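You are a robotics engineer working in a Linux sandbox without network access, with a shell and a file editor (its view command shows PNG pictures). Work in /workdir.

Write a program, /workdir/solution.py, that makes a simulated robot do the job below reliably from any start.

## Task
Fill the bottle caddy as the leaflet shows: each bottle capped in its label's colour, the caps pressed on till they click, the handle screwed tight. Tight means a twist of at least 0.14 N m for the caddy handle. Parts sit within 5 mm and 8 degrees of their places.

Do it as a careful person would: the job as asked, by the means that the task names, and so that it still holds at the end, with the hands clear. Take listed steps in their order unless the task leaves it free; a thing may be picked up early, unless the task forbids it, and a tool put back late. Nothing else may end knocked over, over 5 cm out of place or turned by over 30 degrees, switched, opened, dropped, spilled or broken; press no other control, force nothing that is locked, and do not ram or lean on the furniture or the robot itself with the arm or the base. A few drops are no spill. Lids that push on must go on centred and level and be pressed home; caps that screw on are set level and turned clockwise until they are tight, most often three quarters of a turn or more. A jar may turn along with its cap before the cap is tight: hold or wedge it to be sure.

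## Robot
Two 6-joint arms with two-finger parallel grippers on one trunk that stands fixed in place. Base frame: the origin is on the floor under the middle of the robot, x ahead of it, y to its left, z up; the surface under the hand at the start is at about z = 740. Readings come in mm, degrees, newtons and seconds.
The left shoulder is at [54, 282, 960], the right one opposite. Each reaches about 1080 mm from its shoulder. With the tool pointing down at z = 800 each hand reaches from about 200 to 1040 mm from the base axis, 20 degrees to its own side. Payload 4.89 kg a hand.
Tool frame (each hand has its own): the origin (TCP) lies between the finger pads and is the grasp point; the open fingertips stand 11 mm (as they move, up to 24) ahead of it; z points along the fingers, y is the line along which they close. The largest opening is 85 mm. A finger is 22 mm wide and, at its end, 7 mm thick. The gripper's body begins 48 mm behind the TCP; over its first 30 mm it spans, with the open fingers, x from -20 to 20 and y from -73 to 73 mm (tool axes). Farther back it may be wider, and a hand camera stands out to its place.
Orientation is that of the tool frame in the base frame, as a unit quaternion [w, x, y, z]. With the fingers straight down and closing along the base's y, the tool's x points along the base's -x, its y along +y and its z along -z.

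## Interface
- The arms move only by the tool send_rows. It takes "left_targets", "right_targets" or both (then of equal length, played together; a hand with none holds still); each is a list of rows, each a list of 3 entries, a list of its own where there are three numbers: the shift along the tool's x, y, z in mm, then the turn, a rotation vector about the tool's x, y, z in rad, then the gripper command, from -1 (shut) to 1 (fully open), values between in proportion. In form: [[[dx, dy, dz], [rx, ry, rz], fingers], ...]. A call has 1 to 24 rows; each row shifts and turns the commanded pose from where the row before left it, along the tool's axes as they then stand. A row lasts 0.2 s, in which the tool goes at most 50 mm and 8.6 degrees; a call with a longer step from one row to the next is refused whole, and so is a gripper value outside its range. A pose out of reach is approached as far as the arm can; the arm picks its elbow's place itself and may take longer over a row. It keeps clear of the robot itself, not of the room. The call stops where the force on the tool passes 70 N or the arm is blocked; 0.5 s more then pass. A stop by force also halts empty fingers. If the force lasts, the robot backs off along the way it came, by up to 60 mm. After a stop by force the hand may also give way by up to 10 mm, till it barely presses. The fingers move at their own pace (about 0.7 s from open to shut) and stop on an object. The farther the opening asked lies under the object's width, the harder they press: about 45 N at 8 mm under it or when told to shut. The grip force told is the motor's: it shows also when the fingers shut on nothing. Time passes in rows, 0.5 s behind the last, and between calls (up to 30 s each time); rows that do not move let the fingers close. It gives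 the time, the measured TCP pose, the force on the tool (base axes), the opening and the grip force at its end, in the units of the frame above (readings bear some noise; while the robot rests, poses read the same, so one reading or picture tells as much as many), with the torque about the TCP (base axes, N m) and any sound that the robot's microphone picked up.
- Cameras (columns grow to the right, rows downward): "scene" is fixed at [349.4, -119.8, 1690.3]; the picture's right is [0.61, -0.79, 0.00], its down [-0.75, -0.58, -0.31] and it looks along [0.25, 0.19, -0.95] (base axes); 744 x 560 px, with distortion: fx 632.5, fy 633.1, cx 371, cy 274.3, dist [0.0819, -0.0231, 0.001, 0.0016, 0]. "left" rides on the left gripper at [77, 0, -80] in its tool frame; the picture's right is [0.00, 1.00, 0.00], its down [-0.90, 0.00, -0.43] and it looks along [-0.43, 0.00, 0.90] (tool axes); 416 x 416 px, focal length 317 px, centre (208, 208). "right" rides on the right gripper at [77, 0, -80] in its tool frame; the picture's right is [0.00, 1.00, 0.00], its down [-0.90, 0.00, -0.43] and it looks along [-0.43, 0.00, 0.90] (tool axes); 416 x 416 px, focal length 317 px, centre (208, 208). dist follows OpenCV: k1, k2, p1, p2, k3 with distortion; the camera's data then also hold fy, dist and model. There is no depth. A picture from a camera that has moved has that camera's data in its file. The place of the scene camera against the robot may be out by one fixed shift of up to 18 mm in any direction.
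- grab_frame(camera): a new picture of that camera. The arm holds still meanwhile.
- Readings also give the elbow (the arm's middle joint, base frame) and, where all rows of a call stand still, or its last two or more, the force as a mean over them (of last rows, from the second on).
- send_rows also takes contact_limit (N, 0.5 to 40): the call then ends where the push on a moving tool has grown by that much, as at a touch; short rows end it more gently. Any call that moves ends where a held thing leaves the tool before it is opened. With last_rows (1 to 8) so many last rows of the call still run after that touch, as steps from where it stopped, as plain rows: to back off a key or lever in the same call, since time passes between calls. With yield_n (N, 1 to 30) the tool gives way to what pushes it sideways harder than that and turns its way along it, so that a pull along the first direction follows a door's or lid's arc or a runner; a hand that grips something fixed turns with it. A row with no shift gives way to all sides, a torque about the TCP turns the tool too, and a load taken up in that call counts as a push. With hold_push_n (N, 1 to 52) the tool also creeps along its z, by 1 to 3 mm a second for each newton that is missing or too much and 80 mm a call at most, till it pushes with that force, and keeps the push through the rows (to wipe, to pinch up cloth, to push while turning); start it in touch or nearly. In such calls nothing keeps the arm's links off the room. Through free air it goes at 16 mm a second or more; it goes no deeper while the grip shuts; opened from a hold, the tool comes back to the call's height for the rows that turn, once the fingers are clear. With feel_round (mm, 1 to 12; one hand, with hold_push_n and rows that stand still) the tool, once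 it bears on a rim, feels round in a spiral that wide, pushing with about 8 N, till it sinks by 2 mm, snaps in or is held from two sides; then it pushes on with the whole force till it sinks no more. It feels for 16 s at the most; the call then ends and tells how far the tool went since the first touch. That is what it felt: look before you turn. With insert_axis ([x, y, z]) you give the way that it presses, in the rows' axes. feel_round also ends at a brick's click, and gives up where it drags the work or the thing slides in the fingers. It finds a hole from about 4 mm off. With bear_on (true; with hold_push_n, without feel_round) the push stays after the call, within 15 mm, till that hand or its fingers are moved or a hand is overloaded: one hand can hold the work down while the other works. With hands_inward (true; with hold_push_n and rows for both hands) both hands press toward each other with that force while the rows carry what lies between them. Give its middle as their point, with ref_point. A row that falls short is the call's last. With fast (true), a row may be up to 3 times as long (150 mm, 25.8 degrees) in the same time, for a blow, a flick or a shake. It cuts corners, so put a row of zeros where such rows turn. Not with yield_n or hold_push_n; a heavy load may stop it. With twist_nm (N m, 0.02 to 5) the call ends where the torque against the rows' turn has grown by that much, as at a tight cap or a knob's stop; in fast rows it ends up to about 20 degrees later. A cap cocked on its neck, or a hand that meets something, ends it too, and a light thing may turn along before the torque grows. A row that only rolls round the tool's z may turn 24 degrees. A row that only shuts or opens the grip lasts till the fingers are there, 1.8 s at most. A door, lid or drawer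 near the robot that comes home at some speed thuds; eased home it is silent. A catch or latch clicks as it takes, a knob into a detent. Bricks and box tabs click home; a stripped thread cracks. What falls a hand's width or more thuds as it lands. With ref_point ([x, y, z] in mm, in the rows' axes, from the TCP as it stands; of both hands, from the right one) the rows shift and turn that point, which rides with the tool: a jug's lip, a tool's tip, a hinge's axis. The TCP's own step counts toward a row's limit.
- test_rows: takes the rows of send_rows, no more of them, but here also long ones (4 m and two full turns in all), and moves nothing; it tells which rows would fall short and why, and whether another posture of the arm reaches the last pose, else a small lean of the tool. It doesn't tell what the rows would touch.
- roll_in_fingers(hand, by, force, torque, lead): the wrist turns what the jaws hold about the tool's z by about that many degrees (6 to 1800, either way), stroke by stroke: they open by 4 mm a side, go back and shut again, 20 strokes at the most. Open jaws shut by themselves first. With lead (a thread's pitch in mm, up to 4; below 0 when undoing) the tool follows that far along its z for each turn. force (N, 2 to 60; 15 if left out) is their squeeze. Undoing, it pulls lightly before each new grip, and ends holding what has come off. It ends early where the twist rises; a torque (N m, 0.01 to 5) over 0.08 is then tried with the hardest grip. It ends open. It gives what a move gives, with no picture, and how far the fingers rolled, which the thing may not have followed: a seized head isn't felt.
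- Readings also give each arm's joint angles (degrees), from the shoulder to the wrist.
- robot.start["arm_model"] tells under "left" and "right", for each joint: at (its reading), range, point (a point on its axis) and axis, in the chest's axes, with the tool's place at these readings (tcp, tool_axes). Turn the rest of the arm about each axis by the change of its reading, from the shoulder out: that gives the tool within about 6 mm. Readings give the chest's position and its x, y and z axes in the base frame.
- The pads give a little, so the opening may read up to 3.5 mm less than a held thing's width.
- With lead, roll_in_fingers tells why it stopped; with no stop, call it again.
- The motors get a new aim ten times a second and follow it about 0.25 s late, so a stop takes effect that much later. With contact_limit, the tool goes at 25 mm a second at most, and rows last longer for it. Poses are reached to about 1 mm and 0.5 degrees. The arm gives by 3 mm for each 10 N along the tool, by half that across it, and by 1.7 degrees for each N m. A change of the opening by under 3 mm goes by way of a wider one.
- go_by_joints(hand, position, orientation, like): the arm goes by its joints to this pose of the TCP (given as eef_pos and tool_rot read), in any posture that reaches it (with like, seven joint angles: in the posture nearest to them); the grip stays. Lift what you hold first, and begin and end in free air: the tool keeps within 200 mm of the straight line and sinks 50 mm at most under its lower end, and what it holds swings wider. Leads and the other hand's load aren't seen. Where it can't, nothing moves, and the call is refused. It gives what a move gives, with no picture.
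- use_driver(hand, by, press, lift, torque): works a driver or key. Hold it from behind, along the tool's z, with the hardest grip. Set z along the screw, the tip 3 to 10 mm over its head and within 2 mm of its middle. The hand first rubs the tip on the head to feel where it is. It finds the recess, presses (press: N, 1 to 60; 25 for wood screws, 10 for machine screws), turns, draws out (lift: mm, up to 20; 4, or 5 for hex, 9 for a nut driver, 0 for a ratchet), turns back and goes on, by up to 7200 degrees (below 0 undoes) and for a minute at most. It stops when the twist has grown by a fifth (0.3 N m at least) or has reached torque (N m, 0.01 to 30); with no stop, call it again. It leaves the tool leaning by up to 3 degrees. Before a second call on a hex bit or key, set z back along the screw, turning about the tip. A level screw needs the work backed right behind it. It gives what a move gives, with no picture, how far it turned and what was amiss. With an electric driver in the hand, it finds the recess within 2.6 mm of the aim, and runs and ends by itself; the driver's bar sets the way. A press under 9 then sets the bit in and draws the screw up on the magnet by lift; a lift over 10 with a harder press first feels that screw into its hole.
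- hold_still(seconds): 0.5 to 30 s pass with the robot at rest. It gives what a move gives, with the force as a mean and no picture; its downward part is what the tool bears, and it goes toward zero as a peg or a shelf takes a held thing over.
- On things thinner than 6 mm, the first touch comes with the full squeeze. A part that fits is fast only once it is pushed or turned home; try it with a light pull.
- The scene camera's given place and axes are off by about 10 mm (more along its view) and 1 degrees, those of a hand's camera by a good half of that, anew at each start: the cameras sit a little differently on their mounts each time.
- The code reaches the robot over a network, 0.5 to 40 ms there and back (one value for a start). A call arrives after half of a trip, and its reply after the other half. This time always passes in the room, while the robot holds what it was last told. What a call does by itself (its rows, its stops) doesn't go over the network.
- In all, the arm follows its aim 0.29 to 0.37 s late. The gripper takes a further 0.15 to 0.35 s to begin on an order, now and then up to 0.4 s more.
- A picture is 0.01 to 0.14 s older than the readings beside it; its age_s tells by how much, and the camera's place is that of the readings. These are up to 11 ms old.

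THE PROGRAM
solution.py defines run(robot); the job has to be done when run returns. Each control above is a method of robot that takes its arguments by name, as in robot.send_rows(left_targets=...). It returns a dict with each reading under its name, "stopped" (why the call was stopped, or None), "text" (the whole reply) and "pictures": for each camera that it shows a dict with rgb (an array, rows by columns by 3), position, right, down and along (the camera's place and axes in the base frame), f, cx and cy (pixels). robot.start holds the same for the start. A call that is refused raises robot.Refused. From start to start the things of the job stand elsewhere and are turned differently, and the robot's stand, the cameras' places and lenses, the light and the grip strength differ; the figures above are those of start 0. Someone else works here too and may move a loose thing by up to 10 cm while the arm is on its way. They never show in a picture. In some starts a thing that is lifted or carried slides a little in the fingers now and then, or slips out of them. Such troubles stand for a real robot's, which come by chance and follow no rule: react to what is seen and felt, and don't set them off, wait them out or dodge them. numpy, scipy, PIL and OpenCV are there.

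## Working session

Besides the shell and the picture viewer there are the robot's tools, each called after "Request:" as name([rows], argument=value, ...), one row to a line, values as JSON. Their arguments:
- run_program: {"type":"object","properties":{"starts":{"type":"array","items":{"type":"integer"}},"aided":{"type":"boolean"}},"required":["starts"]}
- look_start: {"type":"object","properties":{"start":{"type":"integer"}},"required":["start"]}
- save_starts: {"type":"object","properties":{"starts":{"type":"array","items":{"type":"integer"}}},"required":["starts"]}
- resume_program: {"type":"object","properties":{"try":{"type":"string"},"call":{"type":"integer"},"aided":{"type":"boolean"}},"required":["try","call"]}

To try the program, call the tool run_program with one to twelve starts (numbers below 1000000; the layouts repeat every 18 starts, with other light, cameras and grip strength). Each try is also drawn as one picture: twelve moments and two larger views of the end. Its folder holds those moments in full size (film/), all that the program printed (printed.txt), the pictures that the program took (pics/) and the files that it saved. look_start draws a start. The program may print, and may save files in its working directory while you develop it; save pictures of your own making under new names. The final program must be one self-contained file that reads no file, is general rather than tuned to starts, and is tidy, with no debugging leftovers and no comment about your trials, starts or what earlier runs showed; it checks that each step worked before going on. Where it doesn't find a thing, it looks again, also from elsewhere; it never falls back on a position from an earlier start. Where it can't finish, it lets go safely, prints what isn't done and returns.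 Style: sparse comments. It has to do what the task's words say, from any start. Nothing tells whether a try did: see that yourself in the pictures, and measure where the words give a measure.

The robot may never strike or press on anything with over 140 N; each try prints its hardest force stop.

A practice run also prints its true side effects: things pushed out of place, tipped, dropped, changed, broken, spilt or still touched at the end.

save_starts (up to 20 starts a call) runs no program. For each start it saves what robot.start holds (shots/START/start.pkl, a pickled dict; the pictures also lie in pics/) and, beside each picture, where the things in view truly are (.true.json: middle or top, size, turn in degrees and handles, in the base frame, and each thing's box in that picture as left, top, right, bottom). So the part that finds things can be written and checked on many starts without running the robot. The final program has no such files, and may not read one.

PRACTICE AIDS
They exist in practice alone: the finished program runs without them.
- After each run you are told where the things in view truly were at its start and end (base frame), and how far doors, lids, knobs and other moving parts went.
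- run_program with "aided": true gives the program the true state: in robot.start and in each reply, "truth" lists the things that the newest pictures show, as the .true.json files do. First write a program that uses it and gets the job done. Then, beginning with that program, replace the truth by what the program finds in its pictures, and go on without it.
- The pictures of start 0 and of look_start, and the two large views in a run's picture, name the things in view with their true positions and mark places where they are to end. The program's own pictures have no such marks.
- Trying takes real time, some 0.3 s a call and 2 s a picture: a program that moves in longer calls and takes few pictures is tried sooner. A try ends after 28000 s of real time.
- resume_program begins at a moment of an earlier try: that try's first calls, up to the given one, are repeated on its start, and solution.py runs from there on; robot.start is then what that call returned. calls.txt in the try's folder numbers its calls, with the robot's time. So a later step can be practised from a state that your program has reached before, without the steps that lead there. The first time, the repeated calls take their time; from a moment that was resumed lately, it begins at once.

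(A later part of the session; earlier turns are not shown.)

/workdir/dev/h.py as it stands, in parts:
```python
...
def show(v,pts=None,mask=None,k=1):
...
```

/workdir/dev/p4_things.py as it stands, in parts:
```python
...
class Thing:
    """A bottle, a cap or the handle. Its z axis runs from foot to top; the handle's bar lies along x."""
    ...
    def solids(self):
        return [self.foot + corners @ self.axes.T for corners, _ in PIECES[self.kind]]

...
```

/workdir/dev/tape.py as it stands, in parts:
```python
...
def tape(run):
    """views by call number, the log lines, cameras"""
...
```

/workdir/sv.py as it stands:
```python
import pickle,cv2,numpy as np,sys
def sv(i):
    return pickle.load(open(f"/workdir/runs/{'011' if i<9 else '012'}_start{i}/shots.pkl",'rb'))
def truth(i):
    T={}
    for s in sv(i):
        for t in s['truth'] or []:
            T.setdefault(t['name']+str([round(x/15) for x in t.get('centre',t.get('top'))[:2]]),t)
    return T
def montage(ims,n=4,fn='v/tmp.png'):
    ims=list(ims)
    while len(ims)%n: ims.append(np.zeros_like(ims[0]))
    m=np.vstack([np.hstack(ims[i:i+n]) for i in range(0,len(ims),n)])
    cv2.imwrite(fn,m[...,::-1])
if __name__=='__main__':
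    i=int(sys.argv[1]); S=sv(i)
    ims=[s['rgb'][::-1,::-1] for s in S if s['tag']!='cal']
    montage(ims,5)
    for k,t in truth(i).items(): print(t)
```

```bash
cd /workdir; cat dev/p9_job.py; cat dev/build.py dev/dbg.py
```

```text
# Where the cameras look from, for the left hand: x and y from the caddy, z, yaw and tilt.
CLOSE_LOOKS = [(-70, -30, 960, 0, -22), (0, 0, 950, -60, 0), (20, 40, 990, 0, 15), (0, 0, 950, 60, 0)]
SURVEYS = [[(-90, 10, 1130, 0, 0), (20, 30, 1010, 0, 12), (50, 120, 1100, 20, 0), (90, 270, 1100, 0, 0),
            (-80, 260, 1080, 0, 0), (-240, 230, 1080, 0, 0), (-240, 50, 1080, 0, 0)],
           [(0, -20, 1000, 70, 0), (40, 80, 1000, -70, 10), (60, 300, 1050, -30, -15), (-20, 200, 1020, 80, 0),
            (-160, 330, 1050, -60, 0), (-300, 260, 1080, 40, 15), (-160, 120, 1020, -70, 0), (-280, 80, 1080, 0, 20)]]
FIRST_LOOKS = [(560, 10, 1130, 0, 0), (620, 120, 1150, 0, -8), (480, 60, 1150, 30, 0), (620, -80, 1150, -30, -8)]
CLICK, TIGHT_TWIST, STILL_THERE = "snap", 0.2, 0.22


class Stuck(Exception):
    """The job cannot be taken any further."""


class Job:
    def __init__(self, robot):
        self.room = Room()
        self.arms = [Arm(robot, "right"), Arm(robot, "left")]
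        self.centre = None

    def travel(self, arm, goal):
        for other in self.arms:
            if other is not arm and goal is not arm.rest:
                self.park(other)
        for pose in plan_route(self.room, arm, goal):
            if abs(pose - arm.pose).max() > 3:
                arm.go(pose, shift=30 if arm.load else 45)

    def park(self, arm):
        if abs(arm.pose - arm.rest).max() > 10:
            self.travel(arm, arm.rest)

    def look_from(self, arm, place, centre):
        x, y, z, yaw, tilt = place
        self.travel(arm, pose_at((centre[0] + x, centre[1] + arm.side * y, z), arm.side * yaw, tilt))
        return arm.look()

    def calibrate(self, arm):
        """Finds the caddy, and from several views of it how the camera sits on the hand."""
        for place in FIRST_LOOKS:
            views = [self.look_from(arm, place, (0, 0))]
            caddy, score = spot_caddy(views[0])
            if score < 0.7:
                continue
            caddy, _ = fit_caddy(views, caddy, (8, 5, 3))
            views += [self.look_from(arm, close, caddy) for close in CLOSE_LOOKS]
            caddy, _ = fit_caddy(views, caddy, (16, 12, 8, 5, 3), calibrate=True)
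            arm.camera.tint = np.median([view.tint for view in views], 0)
            for view in views:
                view.balance()
            caddy, share = fit_caddy(views, caddy, (3, 2, 2), calibrate=True)
            log("calibrated", arm.name, caddy, round(share, 2), arm.camera.error) #D
            if share > 0.45:
                self.room.caddy = self.centre = caddy
                return views
            arm.camera = None
        raise Stuck("the caddy was not found")

    def survey(self, views=()):
        """Looks over the whole table, and again from other places if something is not found."""
        room, views = self.room, list(views)
        for places in SURVEYS:
            for arm in sorted(self.arms, key=lambda arm: -abs(arm.pose - arm.rest).max()):
                views += [self.look_from(arm, place, self.centre) for place in places]
            if room.colours is None:
                room.stand = find_stand(views, room.caddy)
                room.colours = None if room.stand is None else read_leaflet(views, room.stand)
                room.cells = grid(self.centre - [60, 0, 0], (380, 500), 3)
                log("stand", room.stand, room.colours) #D
            if room.colours is not None:
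                room.take_stock(views)
                if room.complete():
                    return
        if room.colours is None:
            raise Stuck("the leaflet could not be read")

    def look(self, arm):
        """A picture on the way, checked against what is known of the loose things."""
        view = arm.look()
        gone = self.room.missing_from(view, arm.held())
        if gone:
            raise Mishap(f"the {gone} is no longer where it was")
        return view

    def take(self, plan):
        arm, thing, grasp = plan.arm, plan.thing, grasp_pose(plan.thing, plan.grasp)
        grip = GRIPS[thing.kind]
        log("take", thing, thing.foot, arm.name, grasp, round(plan.score, 1)) #D
        arm.grip(grip.opening)
        self.travel(arm, backed(grasp, 130 if thing.foot[2] + grip.height < PLATE or not thing.upright else 75))
        for distance in (24, 0, None):
            found, share = refine([self.look(arm)], thing, reaches=(12, 7, 4, 2))
            log("  seen", found.foot - thing.foot, round(share, 2), round(bearing(found.axes[:, 0]) - bearing(thing.axes[:, 0]), 1)) #D
            if share < STILL_THERE:
                raise Mishap(f"the {thing} is not where it was")
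            thing.foot, thing.axes = found.foot, found.axes
            grasp = grasp_pose(thing, plan.grasp)
            if distance:
                arm.go(backed(grasp, distance), shift=25)
            elif distance == 0:
                arm.settle(backed(grasp, 24), 1.0)
                if arm.go(grasp, shift=5, contact_limit=4):
                    arm.go(backed(grasp, 40), shift=15)
                    raise Mishap(f"the fingers met something at the {thing}")
        arm.grip(0)
        if abs(arm.reading("width") - grip.width + 1) > 3:
            raise Mishap(f"the fingers did not close squarely on the {thing}")
        arm.load = centred(thing.relative_to(arm.pose[:3], arm.axes))
        self.room.loose.remove(thing)
        arm.go(lifted(arm.pose, thing, 72), shift=12)

    def check_load(self, arm, view):
        """Follows the held thing if it has slid in the fingers."""
        held, about = arm.held(), GRIPS[arm.load.kind].height

        def slid(state):
            return held.moved(arm.axes @ [state[0], 0, state[1]], state[2] * arm.axes[:, 1], about)

        state, share = fit_outline([view], lambda state: slid(state).pieces(), (1, 2, 1), (6, 3, 2))
        log("  in hand", state, round(share, 2)) #D
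        if share > LEAST_SHARE[held.kind] and abs(state).max() > 99:
            arm.load = slid(state).relative_to(arm.pose[:3], arm.axes)

    def check_caddy(self, arm, view):
        room = self.room
        masks = room.masks([view], room.things() + ([arm.held()] if arm.load else []))
        caddy, share = fit_caddy([view], room.caddy, (8, 5, 3, 2), masks)
        log("  caddy", caddy - room.caddy, round(share, 2)) #D

    def carry(self, arm, goal, height):
        """Brings the load upright over the goal and looks at it there. Gives the picture and the hand's yaw."""
        yaw = plan_drop(self.room, arm, arm.load, goal, self.room.things())[1]
        if yaw is None:
            raise Mishap(f"the {arm.load} cannot be brought to its place as it is held")
        self.travel(arm, drop_pose(arm.load, goal + height * UP, yaw))
        view = arm.look()
        self.check_load(arm, view)
        return view, yaw

    def lower(self, arm, goal, yaw, start, force, shift):
        """Lowers the load from a height over the goal till it touches; gives the height that is left."""
        arm.settle(drop_pose(arm.load, goal + start * UP, yaw))
        arm.go(drop_pose(arm.load, goal - 5 * UP, yaw), shift=shift, contact_limit=force)
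        return arm.held().foot[2] - goal[2]

    def release(self, arm, kind):
        arm.grip(max(GRIPS[kind].opening, arm.opening))
        arm.go(backed(arm.pose, 60), shift=15)

    def set_down(self, arm, goal):
        """Stands the load on the table."""
        _, yaw = self.carry(arm, goal, 45)
        self.lower(arm, goal, yaw, 15, 2, 2)
        thing = arm.held()
        if thing.upright:
            thing.foot[2], thing.axes = TABLE, turned(bearing(thing.axes[:, 0]))
        else:
            thing.foot[2], thing.axes = TABLE + RADII[thing.kind], leaning(bearing(thing.axes[:, 2]), 0)
        self.room.loose.append(thing)
        self.release(arm, thing.kind)

    def plan_aside(self, thing, **demands):
        for spot in free_spots(self.room, thing):
            plan = best_plan(self.room, self.arms, [thing], spot, **demands)
            if plan:
                return plan, spot
        return None

    def plan_clearing(self, thing):
        """Plans to move a neighbour that keeps the hands from the thing."""
        room = self.room
        near = [other for other in room.loose if other is not thing]
        near.sort(key=lambda other: np.linalg.norm((other.point(HEIGHTS[other.kind] / 2) - thing.foot)[:2]))
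        for count, neighbour in enumerate(near[:4], 1):
            rest = [other for other in room.things(thing) if other not in near[:count]]
            if any(plan_move(room, arm, thing, spot, rest) for arm in self.arms for spot in free_spots(room, thing)[:1]):
                return self.plan_aside(neighbour)
        return None

    def set_aside(self, thing):
        """Moves the thing to a free place, or else a neighbour; as a last resort, feels for a grasp with no room to spare."""
        choice = self.plan_aside(thing) or self.plan_clearing(thing) or self.plan_aside(thing, least=-4)
        if not choice:
            raise Stuck(f"the {thing} cannot be reached")
        plan, spot = choice
        self.take(plan)
        self.set_down(plan.arm, spot)

    def insert_bottle(self, arm, hole):
        for _ in range(3):
            view, yaw = self.carry(arm, self.room.seat("bottle", hole).foot, PLATE - FLOOR + 18)
            self.check_caddy(arm, view)
            if self.lower(arm, self.room.seat("bottle", hole).foot, yaw, PLATE - FLOOR + 8, 6, 5) < 20:
                return
        raise Mishap(f"the {arm.load} does not go into its hole")

    def press_cap(self, arm, hole):
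        room = self.room
        for _ in range(3):
            view, yaw = self.carry(arm, room.seat("cap", hole).foot, 68)
            self.check_caddy(arm, view)
            expected = room.seat("bottle", hole)
            bottle, share = refine([view], expected, room.masks([view], [arm.held()]), (8, 4, 2))
            log("  neck", bottle.foot - expected.foot, round(share, 2)) #D
            if share < LEAST_SHARE["bottle"]:
                raise Mishap(f"the {expected} is not in its hole")
            goal = at(bottle.foot, SEAT_LEVELS["cap"])
            arm.sounds = []
            if self.lower(arm, goal, yaw, 20, 4, 2) < 8:
                arm.go(raised(arm.pose, -10), shift=2, contact_limit=15)
            if CLICK in str(arm.sounds):
                return
        raise Mishap(f"the {arm.load} does not click on")

    def screw_handle(self, arm, _):
        room = self.room
        view, _ = self.carry(arm, at(room.caddy, STUD), 70)
        self.check_caddy(arm, view)
        start = room.caddy[2] + 96
        if self.lower(arm, at(room.caddy, STUD - 3), start, 9, 3, 2) > 1:
            arm.go(raised(arm.pose, -5), shift=2, contact_limit=3)
        axis = drop_pose(arm.load, at(room.caddy, STUD), start)[:2]
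        for _ in range(16):
            if any(arm.go(pose_at((*axis, arm.pose[2]), start - turn), turn=7.6, hold_push_n=5, twist_nm=0.16) for turn in (60, 120, 180)):
                break
            arm.grip(85)
            regrip = pose_at((*axis, SEAT_LEVELS["handle"] + 133), arm.pose[3] + 180)
            arm.go(regrip, turn=22)
            arm.settle(regrip, 0.7)
            arm.grip(0)
        firm = 0
        for _ in range(30):
            arm.send([[[0, 0, 0], [0, 0, np.radians(1.2)]]])
            twist = arm.reading("wrist_torque")[2]
            firm = firm + 1 if twist > TIGHT_TWIST else 0
            if firm >= 5 or twist > 0.35:
                return
        raise Mishap("the handle does not get tight")

    def hemmed_in(self):
        """A cap that could not be taken once the bottles stand in the caddy."""
        room = self.room
        later = [room.seat("bottle", hole) for hole in range(len(HOLES))]
        for cap in [thing for thing in room.loose if thing.kind == "cap"]:
            if (abs(within(room.caddy, cap.foot)[:2]) < CADDY_HALF + 80).all():
                goal = room.caddy * [1, 1, 0] + [-200, 0, TABLE]
                plans = [plan_move(room, arm, cap, goal, later) for arm in self.arms]
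                if all(plan is None or plan.score < 8 for plan in plans):
                    return cap
        return None

    def step(self):
        """Does the next thing in the leaflet's order. Tells whether there was anything to do."""
        room = self.room
        cap = None if room.done else self.hemmed_in()
        if cap:
            self.set_aside(cap)
            return True
        for kind, fit in (("bottle", self.insert_bottle), ("cap", self.press_cap), ("handle", self.screw_handle)):
            waiting = []
            for hole in room.open_seats(kind):
                seat = room.seat(kind, hole)
                things = [thing for thing in room.loose if str(thing) == str(seat)]
                if kind == "cap" and ("bottle", hole) not in room.done:
                    continue
                waiting += things
                plan = best_plan(room, self.arms, [thing for thing in things if thing.upright], seat.foot, level_only=kind == "handle")
                if plan:
                    self.take(plan)
                    fit(plan.arm, hole)
                    room.done.add((kind, hole))
                    self.release(plan.arm, kind)
                    found, share = refine([plan.arm.look()], room.seat(kind, hole), reaches=(8, 4, 2)) #D
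                    log("  placed", found.foot - room.seat(kind, hole).foot, round(share, 2)) #D
                    return True
            if waiting:
                self.set_aside(waiting[0])
                return True
        return False

    def recover(self):
        """Gets the hands empty and clear."""
        for arm in self.arms:
            if arm.load:
                self.set_down(arm, free_spots(self.room, arm.held())[0])
            elif arm.pose[2] < ABOVE_ALL + 20:
                arm.grip(max(arm.opening, 46))
                arm.go(backed(arm.pose, ABOVE_ALL + 25 - arm.pose[2]), shift=20)

    def work(self):
        self.survey([view for arm in self.arms for view in self.calibrate(arm)])
        for _ in range(60):
            try:
                if not self.step():
                    return
            except Mishap as mishap:
                print(f"Looking again: {mishap}.")
                self.recover()
                self.survey()


def run(robot):
    job = Job(robot)
    try:
        job.work()
    except Stuck as reason:
        print(f"Stopped: {reason}.")
    for arm in job.arms:
        job.park(arm)
    print(len(job.room.done), "done")
import sys,glob
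src=''.join(open(f).read() for f in sorted(glob.glob('/workdir/dev/p[0-9]_*.py')))
if 'final' in sys.argv: src=''.join(l for l in src.splitlines(True) if not l.rstrip().endswith('#D'))
else: src+=open('/workdir/dev/dbg.py').read()
compile(src,'s','exec')
open('/workdir/solution.py','w').write(src); print(len(src.splitlines()),'lines')


# ---- development wrapper ----
import pickle, time, traceback, builtins
np.set_printoptions(precision=1, suppress=True, linewidth=220)
LOG, TAPE = [], []
def log(*a):
    LOG.append(" ".join(str(x) for x in a))
def print(*a):
    log("##", *a); builtins.print(*a)
class Taped:
    def __init__(s, robot):
        s.robot, s.start, s.Refused = robot, robot.start, robot.Refused
        TAPE.append(("start", {}, robot.start))
    def __getattr__(s, name):
        def call(**kw):
            r = getattr(s.robot, name)(**kw)
            TAPE.append((name, kw, r))
            if name == "grab_frame": log("    pic", len(TAPE) - 1)
            elif len(TAPE) % 10 == 0: log("    #", len(TAPE) - 1)
            return r
        return call
real_run = run
def run(robot):
    t = time.time()
    try:
        real_run(Taped(robot))
    except Exception:
        print(traceback.format_exc()[-900:])
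    finally:
        log("real", time.time() - t, "cpu", time.process_time())
        open("log.txt", "w").write("\n".join(LOG))
        pickle.dump(TAPE, open("tape.pkl", "wb"))
```

```bash
cd /workdir; cat dev/sumlog.py dev/tape.py dev/h.py; python3 dev/sumlog.py 014 | cut -c1-260 | head -80
```

```text
import sys,glob,re
for d in sorted(glob.glob(f'/workdir/runs/{sys.argv[1]}*'),key=lambda d:int(d.split('start')[1])):
    try: L=open(d+'/log.txt').read().split('\n')
    except: print(d,'no log'); continue
    o=[]; cur=''; z=[]
    for i,l in enumerate(L):
        if l.startswith('take'): w=l.split(); cur=w[1][0]+w[2][0] if w[1]!='handle' else 'h'; o.append(cur)
        if 'changed by as much' in l or ("'contact_limit': 6" in l):
            m=re.findall(r'-?\d+\.?\d*',l); zz=float(m[3])
            if "limit': 6" in l and abs(zz-879.5)>2.5 or "limit': 4" in l and abs(zz-883)>3: o.append(f'<z{zz:.0f}>')
        if l.startswith('##'): o.append('['+l[3:].replace('Looking again: ','')+f' @{i}]')
        if l.startswith('  tight'): o.append('TIGHT')
        if l.startswith('real'): o.append(f'{float(l.split()[1]):.0f}s')
    print(d.split('/')[-1],' '.join(o))
from h import *
import re
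def tape(run):
    """views by call number, the log lines, cameras"""
    d=glob.glob(f'/workdir/runs/{run}*')[0] if '_' not in run else f'/workdir/runs/{run}'
    T=pickle.load(open(d+'/tape.pkl','rb')); L=open(d+'/log.txt').read().split('\n')
    cams={}; V={}; last=T[0][2]
    for k,(n,kw,r) in enumerate(T):
        if n=='grab_frame':
            h=kw['camera']; p=r['pictures'][h]
            if h not in cams: cams[h]=Camera(p,np.array(last[h+'_eef_pos']),Q(last[h+'_tool_rot']))
            V[k]=(p,h,last[h+'_eef_pos'],last[h+'_width'])
        elif n!='start': last=r
    def view(k):
        p,h,tcp,w=V[k]; v=View(p,cams[h],tcp,w); v.hand=h; v.k=k; return v
    cad=None
    for h in('right','left'):
        W=[view(k) for k in V if V[k][1]==h][:5] if 0 else [view(k) for k in [k for k in V if V[k][1]==h][:5]]
        cad=np.array([float(x) for x in re.search(r'\[(.*?)\]',[l for l in L if l.startswith('calibrated '+h)][0]).group(1).split()])
        cad,_=fit_caddy(W,cad,(16,12,8,5,3),calibrate=True); cams[h].tint=np.median([v.tint for v in W],0)
        for v in W: v.balance()
        cad,_=fit_caddy(W,cad,(3,2,2),calibrate=True)
    return view,L,T,cad
def nums(s): return np.array([float(x) for x in re.findall(r'-?\d+\.?\d*(?:e-?\d+)?',s)])
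def holds(L):
    """(kind, colour, pic before closing, pic in hand, line)"""
    out=[]; pic=None
    for l in L:
        if l.startswith('take'): w=l.split(); kind,col=('handle','') if w[1]=='handle' else (w[2],w[1])
        if l.startswith('    pic'): pic=int(l.split()[1])
        if l.startswith('  seen'): pre=pic
        if l.startswith('  in hand'): out.append((kind,col,pre,pic,l))
    return out
def nominal(v,kind,col):
    g=GRIPS[kind]; t=Thing(kind,col,np.array([0,0,tip_reach(g.width)+g.height]),DOWN.copy())
    return t.carried_by(v.tcp,v.tool)
import sys,pickle,glob,os
sys.path.insert(0,'/workdir')
src=''.join(open(f).read() for f in sorted(glob.glob('/workdir/dev/p[0-9]_*.py')))
exec(compile(src,'all','exec'))
VERB=[0]
def log(*a):
    if VERB[0]: print(*a)
from sv import sv,montage
np.set_printoptions(precision=2,suppress=True,linewidth=200)
def Q(q): return Rotation.from_quat([q[1],q[2],q[3],q[0]]).as_matrix()
def mkviews(S,cams=None):
    cams={} if cams is None else cams; V=[]
    for s in S:
        h=s['cam']; r=s['read']
        if h=='scene': continue
        if h not in cams: cams[h]=Camera(s,np.array(r[h+'_eef_pos']),Q(r[h+'_tool_rot']))
        v=View(s,cams[h],r[h+'_eef_pos'],r[h+'_width']); v.tag=s['tag']; v.hand=h; v.truth=s.get('truth'); V.append(v)
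    return V,cams
def show(v,pts=None,mask=None,k=1):
    im=v.rgb.copy()
    if mask is not None:
        e=cv2.morphologyEx(mask.astype(np.uint8),cv2.MORPH_GRADIENT,np.ones((2,2),np.uint8))>0; im[e]=(255,0,255)
    if k>1: im=cv2.resize(im,None,fx=k,fy=k,interpolation=cv2.INTER_CUBIC)
    if pts is not None:
        for p in (v.project(np.asarray(pts,float).reshape(-1,3))+.5)*k-.5:
            if np.all(abs(p)<5000): cv2.circle(im,tuple(np.round(p*16).astype(int)),16,(0,255,255),-1,cv2.LINE_AA,4)
    return np.ascontiguousarray(im[::-1,::-1])
CAL=pickle.load(open('/workdir/dev/cal.pkl','rb')) if os.path.exists('/workdir/dev/cal.pkl') else {}
def loaded(i):
    V,c=mkviews(sv(i))
    for h in c: c[h].error=CAL[i,h][1]; c[h].tint=np.median([v.tint for v in V if v.hand==h][1:6],0)
    for v in V: v.aim(); v.balance()
    T={}
    for v in V:
        for t in v.truth: T[t['name']+str(t['centre'])]=t
    return V,CAL[i,'right'][0],list(T.values())
LAB={'small vinegar bottle':'green','small soy sauce bottle':'red','small fish sauce bottle':'blue','small cooking oil bottle':'yellow'}
def scatter(D,fn,ax=(0,1),lim=((-2,2),(-2.2,2)),S=1100):
    im=np.full((S,S,3),255,np.uint8)
    f=lambda x,y:(int((x-lim[0][0])/(lim[0][1]-lim[0][0])*S),int(S-(y-lim[1][0])/(lim[1][1]-lim[1][0])*S))
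    st=.5 if lim[0][1]-lim[0][0]>2 else .1
    for g in np.arange(-3,3,st):
        cv2.line(im,f(g,-9),f(g,9),(220,)*3 if abs(g)>1e-6 else (0,0,0)); cv2.line(im,f(-9,g),f(9,g),(220,)*3 if abs(g)>1e-6 else (0,0,0))
    for k,(n,(d,col)) in enumerate(D.items()):
        for p in np.array(d):
            if np.isfinite(p).all(): cv2.circle(im,f(p[ax[0]],p[ax[1]]),1,col,-1)
        cv2.putText(im,n,(10,20+20*k),0,.6,col,2)
    cv2.imwrite(fn,im[...,::-1])
def old(r,ks=None):
    S=[s for s in pickle.load(open(f'/workdir/runs/{r}_start0/shots.pkl','rb'))]
    S=[S[k] for k in ks] if ks else S
    V0,c=mkviews(sv(0))
    for h in c: c[h].error=CAL[0,h][1]; c[h].tint=np.median([v.tint for v in V0 if v.hand==h][1:6],0)
    return mkviews(S,c)[0]
def overlay(v,pieces,centre,half=70,k=4,reach=2,clear=None):
    im=cv2.resize(v.rgb,None,fx=k,fy=k,interpolation=cv2.INTER_CUBIC)
    im=np.clip(im*(190/np.percentile(v.rgb,80)),0,255).astype(np.uint8)
    P=lambda p:tuple(np.round(((p+.5)*k-.5)*16).astype(int))
    for index,w,n,e,seen in trace(v,pieces,reach,v.clear if clear is None else clear):
        for p,q,s in zip(w@v.project(pieces[index][0]),e,seen):
            cv2.circle(im,P(p),14,(0,255,255) if s else (255,0,255),-1,cv2.LINE_AA,4)
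            if s: cv2.line(im,P(p),P(q),(255,0,0),1,cv2.LINE_AA,4)
    c=(v.project(centre)*k).astype(int); im=cv2.copyMakeBorder(im,*[half*k*2]*4,cv2.BORDER_CONSTANT)
    c=np.clip(c,-half*k,(416+half)*k)+half*k*2
    return np.ascontiguousarray(im[c[1]-half*k:c[1]+half*k,c[0]-half*k:c[0]+half*k][::-1,::-1])
014_start19 TIGHT TIGHT rc yc gb rb bb yb gb rb bb yb gc rc bc yc gc rc bc yc h [17 done @745] 1475s
014_start20 rc gb [the green bottle slipped out of the fingers. @131] gb rb bb yb gb <z882> rb bb yb <z884> gc rc bc yc gc rc bc yc h [17 done @769] 1495s
014_start22 gb rb bb yb gb rb bb yb gc rc bc yc gc rc bc yc h [17 done @671] 1332s
014_start23 gb rb bb yb gb rb bb yb gc [the green cap is no longer where it was. @318] gc rc bc yc gc rc bc yc h [17 done @725] 1405s
014_start24 TIGHT TIGHT TIGHT TIGHT TIGHT gb rb bb yb <z884> gb <z883> rb bb yb gc rc bc yc gc rc bc yc h [17 done @700] 1349s
014_start25 yc [the yellow cap is not where it was. @97] yc [the yellow cap is not where it was. @171] yc [the yellow cap is not where it was. @246] yc [the yellow cap is not where it was. @323] yc [the yellow cap is not where it was. @398] yc [the yellow cap 
014_start27 gb rb bb yb gb rb bb yb gc [the green cap is no longer where it was. @314] gc rc bc yc gc rc bc yc h h h [17 done @779] 1580s
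014_start29 gc gb rb bb yb gb rb bb yb gc rc bc yc gc rc bc yc h [17 done @798] 1558s
014_start30 TIGHT TIGHT TIGHT TIGHT gc gb <z927> <z927> <z927> [the green bottle does not go into its hole. @172] TIGHT TIGHT gb <z927> <z927> <z927> [the green bottle does not go into its hole. @295] TIGHT TIGHT gb <z926> <z926> <z926> [the green bottle does 
014_start31 bc gb rb <z886> bb yb gb [the green bottle slipped out of the fingers. @229] gb rb bb yb gc rc bc yc gc bc [the blue cap is no longer where it was. @559] bc yc h rc h [17 done @821] 1599s
014_start32 TIGHT TIGHT TIGHT TIGHT TIGHT TIGHT TIGHT TIGHT TIGHT TIGHT bc gb rb bb yb <z883> gb rb <z883> bb yb gc rc bc yc gc rc bc yc h [17 done @712] 1331s
014_start34 bc [the blue cap is not where it was. @107] bc [the blue cap is not where it was. @193] bc [the blue cap is not where it was. @281] bc [the blue cap is not where it was. @372] bc [the blue cap is not where it was. @459] bc [the blue cap is not wher
```

```bash
cd /workdir; sed -n 75,100p runs/014_start25/log.txt | cut -c1-200; echo; sed -n 85,110p runs/014_start34/log.txt | cut -c1-200; ls runs/014_start25 | head -20; du -sh runs; df -h /workdir | tail -1
```

```text
  cand blue cap [ 633.1 -216.7  740. ] [0. 0. 1.] 0.89
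  cand yellow cap [430.1 166.9 740. ] [0. 0. 1.] 0.82
  cand yellow cap [724.2 -28.8 740. ] [0. 0. 1.] 0.8
  cand blue cap [478.8 361.7 740. ] [0. 0. 1.] 0.23
  cand red cap [648.2 371.7 740. ] [0. 0. 1.] 0.21
  cand yellow cap [ 658.  -382.4  740. ] [0. 0. 1.] 0.2
  cand red cap [625.3 367.1 740. ] [0. 0. 1.] 0.16
  cand handle [ 428.7 -305.9  740. ] [0. 0. 1.] 0.82
  cand handle [ 529.6 -366.8  740. ] [0. 0. 1.] 0.3
  cand handle [ 551.4 -447.   740. ] [0. 0. 1.] 0.18
take yellow cap [724.2 -28.8 740. ] right [721.9 -28.8 770.5   0.   -8.    0. ] 8.5
    r 80.4 [ 367.3  -83.2 1078.8    0.3   -0.1   -0. ] F [-0.5, -0.6, -0.3] T [0.0, 0.01, 0.0] w 41.9   
    r 83.6 [703.9 -29.3 919.5  -0.2  -7.8   0.2] F [0.4, -0.6, 0.1] T [0.01, 0.01, -0.02] w 41.9   
    r 84.5 [704.5 -29.  900.8   0.2  -8.3  -0.1] F [0.0, -0.7, -0.3] T [-0.01, -0.02, 0.0] w 41.9   
    pic 57
  seen [ 0.1 -0.1  0. ] 0.71 0.0
    r 86.2 [716.1 -30.5 793.9  -0.2  -7.9  -0.2] F [0.0, 0.9, 0.0] T [0.02, 0.0, -0.01] w 41.9   
    pic 59
  seen [-0.3  0.   0. ] 0.37 0.0
    r 87.2 [718.6 -28.3 794.3   0.2  -7.6   0.1] F [-0.1, -0.6, 0.3] T [0.0, -0.02, -0.02] w 41.9   
    r 88.8 [722.6 -27.4 770.5  -0.4  -8.3   0.1] F [0.4, -0.9, 0.0] T [0.02, 0.01, 0.01] w 41.9 {'contact_limit': 4}  
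    pic 62
  seen [0. 0. 0.] 0.0 0.0
## Looking again: the yellow cap is not where it was.
    r 90.3 [722.6 -27.4 770.5  -0.4  -8.3   0.1] F [0.5, -0.8, 0.2] T [0.01, -0.02, 0.01] w 46.1   
    r 93.4 [700.1 -27.1 921.1  -0.4  -8.3   0.1] F [0.9, -0.9, 0.5] T [-0.05, 0.0, -0.02] w 46.1   

  cand handle [ 512.6 -318.   748.6] [ 1.  -0.  -0.1] 0.35
  cand handle [ 587.3 -322.7  740. ] [0. 0. 1.] 0.33
  cand handle [ 497.1 -318.1  748.6] [ 1. -0. -0.] 0.32
  cand handle [ 585.1 -320.8  755. ] [0. 0. 1.] 0.31
  cand handle [ 509.9 -314.7  763.6] [ 1.  -0.1 -0.3] 0.26
  cand handle [ 613.  -396.8  740. ] [0. 0. 1.] 0.22
  cand handle [ 583.2 -239.8  763.6] [ 0.5 -0.9  0. ] 0.18
  cand handle [ 585.3 -245.9  748.6] [ 0.5 -0.8  0.4] 0.16
  cand handle [ 608.1 -392.8  755. ] [0. 0. 1.] 0.15
take blue cap [781.1  95.7 740. ] left [776.9  95.7 771.2   0.  -15.    0. ] 7.4
    l 102.0 [ 400.1  420.9 1130.4   -0.2    0.     0. ] F [0.8, 0.3, 0.2] T [-0.01, -0.04, 0.01] w 41.8   
    r 104.6 [ 399.5 -417.5 1128.     0.1   -0.3    0.2] F [0.3, -0.6, 0.9] T [0.05, 0.03, -0.01] w 85.1   
    l 107.7 [743.7  94.8 926.7  -0.1 -14.8   0.1] F [-0.7, -0.8, 0.2] T [0.0, 0.02, -0.03] w 41.8   
    l 108.6 [744.   95.2 897.2   0.  -14.9   0. ] F [0.5, 0.1, -0.7] T [-0.01, 0.0, 0.02] w 41.8   
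    pic 59
  seen [-0.3 -0.3  0. ] 0.98 0.0
    l 110.5 [770.1  94.  793.2   0.  -14.9   0. ] F [0.4, 0.6, 0.6] T [0.02, 0.02, 0.02] w 41.8   
    pic 61
  seen [-1.   0.3  0. ] 0.38 0.0
    l 111.7 [769.2  96.  794.7   0.  -14.9   0. ] F [-0.6, -0.1, 0.5] T [0.02, -0.01, 0.0] w 41.8   
    l 113.4 [775.1  96.3 770.9   0.  -15.3  -0.4] F [0.0, -0.2, -0.5] T [-0.03, 0.03, -0.02] w 41.8 {'contact_limit': 4}  
    pic 64
  seen [0. 0. 0.] 0.0 0.0
## Looking again: the blue cap is not where it was.
    l 114.7 [775.1  96.3 770.8   0.  -15.5  -0.1] F [-0.6, 0.8, -0.8] T [-0.04, -0.02, -0.01] w 46.0   
    l 117.0 [733.3  97.7 919.    0.  -15.6  -0.1] F [-0.1, 0.0, 0.3] T [-0.01, 0.01, -0.01] w 46.0   
calls.txt
film
film.png
log.txt
pics
printed.txt
solution.py
tape.pkl
4.0G	runs
/dev/vda        252G  5.5G   76G   7% /
```

```bash
cd /workdir/dev; cat > t18.py <<'E'
from tape import *
ims=[]
for run,ks,th in (('014_start25',(57,59,62),Thing('cap','yellow',np.array([724.2,-28.8,740.]))),('014_start34',(59,61,64),Thing('cap','blue',np.array([781.,95.7,740.])))):
    view,L,T,cad=tape(run)
    for k in ks:
        v=view(k); ims.append(show(v,th.solids()[0][::4]))
im=np.vstack([np.hstack(ims[:3]),np.hstack(ims[3:])]); cv2.imwrite('../v/tmp.png',im[...,::-1])
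E
OMP_NUM_THREADS=1 python3 t18.py
```

```text
(no output)
```

View /workdir/v/tmp.png

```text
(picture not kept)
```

```bash
cd /workdir; sed -n 118,136p runs/014_start20/log.txt | cut -c1-230; echo; sed -n 216,234p runs/014_start31/log.txt | cut -c1-230; echo; grep -n "^take\|^##\|caddy\|^calib" runs/014_start30/log.txt | head -14 | cut -c1-200
```

```text
    l 122.3 [363.1 221.9 923.5   0.1  -8.3  -0.1] F [-0.1, -0.5, 0.6] T [0.04, -0.01, 0.02] w 35.3   
    l 124.3 [486.5  34.  946.7  -0.3   0.2   0.1] F [0.2, 0.1, -0.1] T [0.0, 0.01, -0.02] w 35.3   
    pic 83
  seen [0.2 0.5 0. ] 0.42 0.0
    l 125.8 [487.7  34.3 896.3   0.2   0.1   0.1] F [-0.1, -0.1, 0.0] T [0.01, -0.02, 0.01] w 35.3   
    pic 85
  seen [-0. -0.  0.] 0.63 0.0
    l 126.9 [485.6  34.6 894.9   0.2   0.1   0. ] F [1.4, -0.6, 0.3] T [-0.04, 0.01, -0.01] w 35.3   
    l 128.6 [485.4  34.5 871.5  -0.3  -0.2  -0.3] F [-0.3, 0.4, 0.5] T [-0.02, 0.0, 0.02] w 35.3 {'contact_limit': 4}  
    pic 88
  seen [-0.  -0.3  0. ] 0.64 0.0
    # 89
    l 130.2 [485.4  34.5 871.4  -0.3  -0.2  -0.3] F [0.2, 0.0, 1.5] T [0.01, 0.01, -0.01] w 19.3   
    l 132.2 [485.6  34.4 927.6  -0.3  -0.1  -0.3] F [0.4, -0.3, -0.4] T [0.01, 0.01, -0.02] w 0.1  stopped in row 7 (left hand): the held thing left the tool; the commanded pose is now the measured one 
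## Looking again: the green bottle slipped out of the fingers.
    l 134.1 [ 522.3  142.6 1130.5    0.2   -0.2   -0.3] F [-0.1, -0.3, 0.2] T [-0.03, 0.01, 0.01] w 0.1   
    pic 92
    l 135.7 [ 635.9  159.2 1009.    -0.4   12.2    0.2] F [0.0, 0.4, -0.2] T [0.0, 0.0, -0.01] w 0.1   
    pic 94

  placed [-0.3 -0.5  0. ] 0.68
take green bottle [ 628.7 -209.6  740. ] right [ 628.7 -209.6  871.7    0.     0.     0. ] 12.0
    r 214.8 [ 628.  -208.6  946.9   -0.2   -0.    -0.1] F [-0.3, 0.0, -0.3] T [-0.01, -0.04, 0.01] w 36.1   
    pic 151
  seen [0. 0. 0.] 0.4 0.0
    r 216.3 [ 629.1 -209.1  896.    -0.2    0.2   -0.2] F [0.1, -0.1, -0.5] T [0.0, 0.0, 0.0] w 36.1   
    pic 153
  seen [-0.1 -0.   0. ] 0.55 0.0
    r 217.3 [ 628.6 -210.   895.2    0.3   -0.1    0.3] F [0.1, -0.7, -0.4] T [0.0, -0.01, 0.02] w 36.1   
    r 219.0 [ 628.5 -210.   872.5   -0.2    0.2   -0.2] F [0.8, -0.3, 0.4] T [-0.02, -0.01, 0.01] w 36.1 {'contact_limit': 4}  
    pic 156
  seen [-0.1 -0.   0. ] 0.55 0.0
    r 220.4 [ 628.5 -209.8  872.6   -0.2    0.2   -0.2] F [-1.1, 0.1, 0.8] T [0.0, -0.04, 0.0] w 19.6   
    r 222.5 [ 629.1 -209.7  942.6   -0.2    0.2   -0.2] F [-0.1, -1.5, 0.4] T [0.02, 0.02, 0.03] w 0.0  stopped in row 6 (right hand): the held thing left the tool; the commanded pose is now the measured one 
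## Looking again: the green bottle slipped out of the fingers.
    # 159
    r 224.3 [ 623.2  -31.2 1130.    -0.2   -0.2    0. ] F [0.3, 0.4, 0.4] T [0.01, 0.0, -0.01] w 0.0   
    pic 160
    r 225.8 [ 732.4  -50.  1010.1    0.2   12.2   -0.1] F [-1.3, 0.1, 0.7] T [-0.01, -0.03, 0.01] w 0.0   

16:calibrated right [710.1 120.4   0.1] 0.85 [ 1.8  3.3 -3.7 -0.   0.  -0. ]
31:calibrated left [710.3 120.4   0. ] 0.84 [ 4.5 -3.4 -1.8 -0.  -0.  -0. ]
99:take green cap [833.2 102.4 740. ] left [829.  102.4 771.2   0.  -15.    0. ] 6.4
130:take green bottle [611.9 354.  740. ] left [611.9 354.  871.7   0.    0.    0. ] 12.0
151:  caddy [ 1.4 -3.7 -0.3] 0.11
158:  caddy [ 2.9 -4.4  0.4] 0.13
167:  caddy [ 5.  -5.1 -0.2] 0.11
173:## Looking again: the green bottle does not go into its hole.
255:take green bottle [576.1 342.2 740. ] left [576.1 342.2 871.7   0.    0.    0. ] 12.0
274:  caddy [ 3.5 -3.8  0.7] 0.17
281:  caddy [ 4.9 -5.1 -0.4] 0.09
288:  caddy [ 1.1 -6.6  0.9] 0.14
296:## Looking again: the green bottle does not go into its hole.
373:take green bottle [577.5 340.4 740. ] left [577.5 340.4 871.7   0.    0.    0. ] 12.0
```

```bash
cd /workdir; for s in 19 20 22 23 24 27 29 31 32; do echo "start $s: $(grep '^calibrated left' runs/014_start$s/log.txt | cut -c1-50)"; grep -n "placed" runs/014_start$s/log.txt | tail -1; grep -B14 "placed" runs/014_start$s/log.txt | tail -15 | grep -v "#\|pic" | awk '{print}' | sed -E 's/.*\[ *([0-9.-]+) +([0-9.-]+) +([0-9.-]+) +([0-9.-]+) .*T \[[^,]*, [^,]*, ([^]]*)\].*/(\3 \4 \5)/' | tr '\n' ' ' | cut -c1-330; echo; done
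```

```text
start 19: calibrated left [745.8 -23.6   0.4] 0.79 [ 2.2 12.
744:  placed [ 0.3 -0.8  0. ] 0.92
(927.8 -81.2 0.22) (927.8 -82.8 0.24) (927.8 -83.8 0.26) (927.8 -85.1 0.2) (927.8 -86.1 0.23) (927.8 -87.6 0.28) (927.8 -88.5 0.22) (927.8 -89.7 0.29) (927.8 -90.4 0.5) (927.8 -91.5 0.02) (988.6 -91.5 -0.02)   placed [ 0.3 -0.8  0. ] 0.92 

start 20: calibrated left [613.6 131.1   0.7] 0.84 [ -5.9  -
768:  placed [-0.3 -0.1  0. ] 0.81
(929.4 96.3 -0.06) (929.1 96.5 -0.03) (929. 36.8 -0.01) (928.9 -23.4 0.01) (928.7 -75.5 -0.27) (928.7 -75.2 0.22) (928.7 -76.4 0.23) (928.7 -77.9 0.24) (928.7 -79. 0.25) (928.7 -80. 0.25) (928.7 -80.6 -0.02) (989.6 -80.6 -0.02)   placed [-0.3 -0.1  0. ] 0.81 

start 22: calibrated left [737.7   9.7   2.6] 0.78 [6.  4.1 
670:  placed [ 0.3 -0.4  0. ] 0.87
(929.1 -21.6 0.03) (928.9 -73. -0.19) (928.9 -73.6 0.22) (928.9 -74.8 0.23) (928.9 -75.9 0.2) (928.9 -76.9 0.25) (928.9 -78.2 0.23) (928.9 -79.3 0.24) (928.9 -80.6 0.26) (928.9 -81.7 0.39) (928.9 -82.1 0.02) (988.9 -82.1 -0.03)   placed [ 0.3 -0.4  0. ] 0.87 

start 23: calibrated left [706.4 -73.   10.9] 0.83 [ 0.4 -0.
723:  placed [-0.  -0.6  0. ] 0.81
(929.1 106.5 -0.01) (929.2 106.8 -0.05) (929. 47. 0.01) (928.6 -13.4 0.04) (928.5 -65.3 -0.23) (928.5 -64.7 0.21) (928.5 -65.8 0.24) (928.5 -67.4 0.26) (928.5 -68.5 0.26) (928.5 -69.6 0.24) (928.4 -70. 0.02) (988.1 -70. -0.02)   placed [-0.  -0.6  0. ] 0.81 

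start 24: calibrated left [741.3  86.1  -8.1] 0.78 [-1.1  0.
699:  placed [-0.  -0.6  0. ] 0.81
(927.1 -32.3 0.02) (926.9 -84.2 -0.24) (926.9 -84.4 0.25) (926.9 -85.5 0.16) (926.9 -86.6 0.22) (926.7 -87.7 0.25) (926.7 -88.9 0.22) (926.7 -90.3 0.26) (926.7 -91.5 0.24) (927.3 -91.9 0.05) (987. -91.9 0.03)   placed [-0.  -0.6  0. ] 0.81 

start 27: calibrated left [619.3 109.4  -1.1] 0.83 [ 4.5  0.
778:  placed [-0.  -1.1  0. ] 0.91
(929.1 -25. 0.03) (928.9 -81.2 -0.25) (928.9 -81.5 0.19) (928.9 -82.6 0.2) (928.9 -84.2 0.25) (928.9 -85.2 0.29) (928.9 -86.4 0.27) (928.9 -87.6 0.24) (928.9 -88.9 0.29) (928.9 -89.2 0.0) (988.7 -89.2 -0.02)   placed [-0.  -1.1  0. ] 0.91 

start 29: calibrated left [639.3 -21.1  -6.5] 0.75 [ 3.8 -0.
795:  placed [ 0.3 -1.5  0. ] 0.54
(928.1 88.9 0.0) (928. 68.9 -0.18) (927.9 68.2 0.21) (927.9 67. 0.15) (927.9 66.2 0.19) (927.9 65. 0.21) (927.9 63.8 0.24) (927.9 62.5 0.24) (927.9 61.3 0.23) (927.9 60.3 0.23) (927.9 59.7 0.0) (987. 59.7 0.03)   placed [ 0.3 -1.5  0. ] 0.54 

start 31: calibrated left [712.9 -20.7   2.2] 0.76 [-0.7  3.
820:  placed [ 0.1 -0.5  0. ] 0.87
(928.9 97.9 -0.01) (928.6 38.4 0.05) (928.4 -22. 0.01) (928.2 -75.7 -0.25) (928.2 -75.8 0.14) (928.2 -76.9 0.22) (928.2 -78. 0.23) (928.1 -79.4 0.24) (928.1 -80.7 0.24) (928.1 -81.8 0.25) (928.1 -82.3 -0.04) (988.4 -82.3 0.01)   placed [ 0.1 -0.5  0. ] 0.87 

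start 32: calibrated left [779.9  22.8   3.8] 0.72 [-7.3 -2.
710:  placed [-0.4 -1.   0. ] 0.83
(928.6 99.8 -0.04) (928.4 39.9 0.02) (928.2 -20.2 0.01) (928. -73.4 -0.25) (928. -73.3 0.18) (928. -74.6 0.23) (928. -75.8 0.25) (928. -77.1 0.24) (928. -78.2 0.23) (928. -79.4 0.26) (928. -79.9 -0.02) (988. -79.9 0.01)   placed [-0.4 -1.   0. ] 0.83 
```

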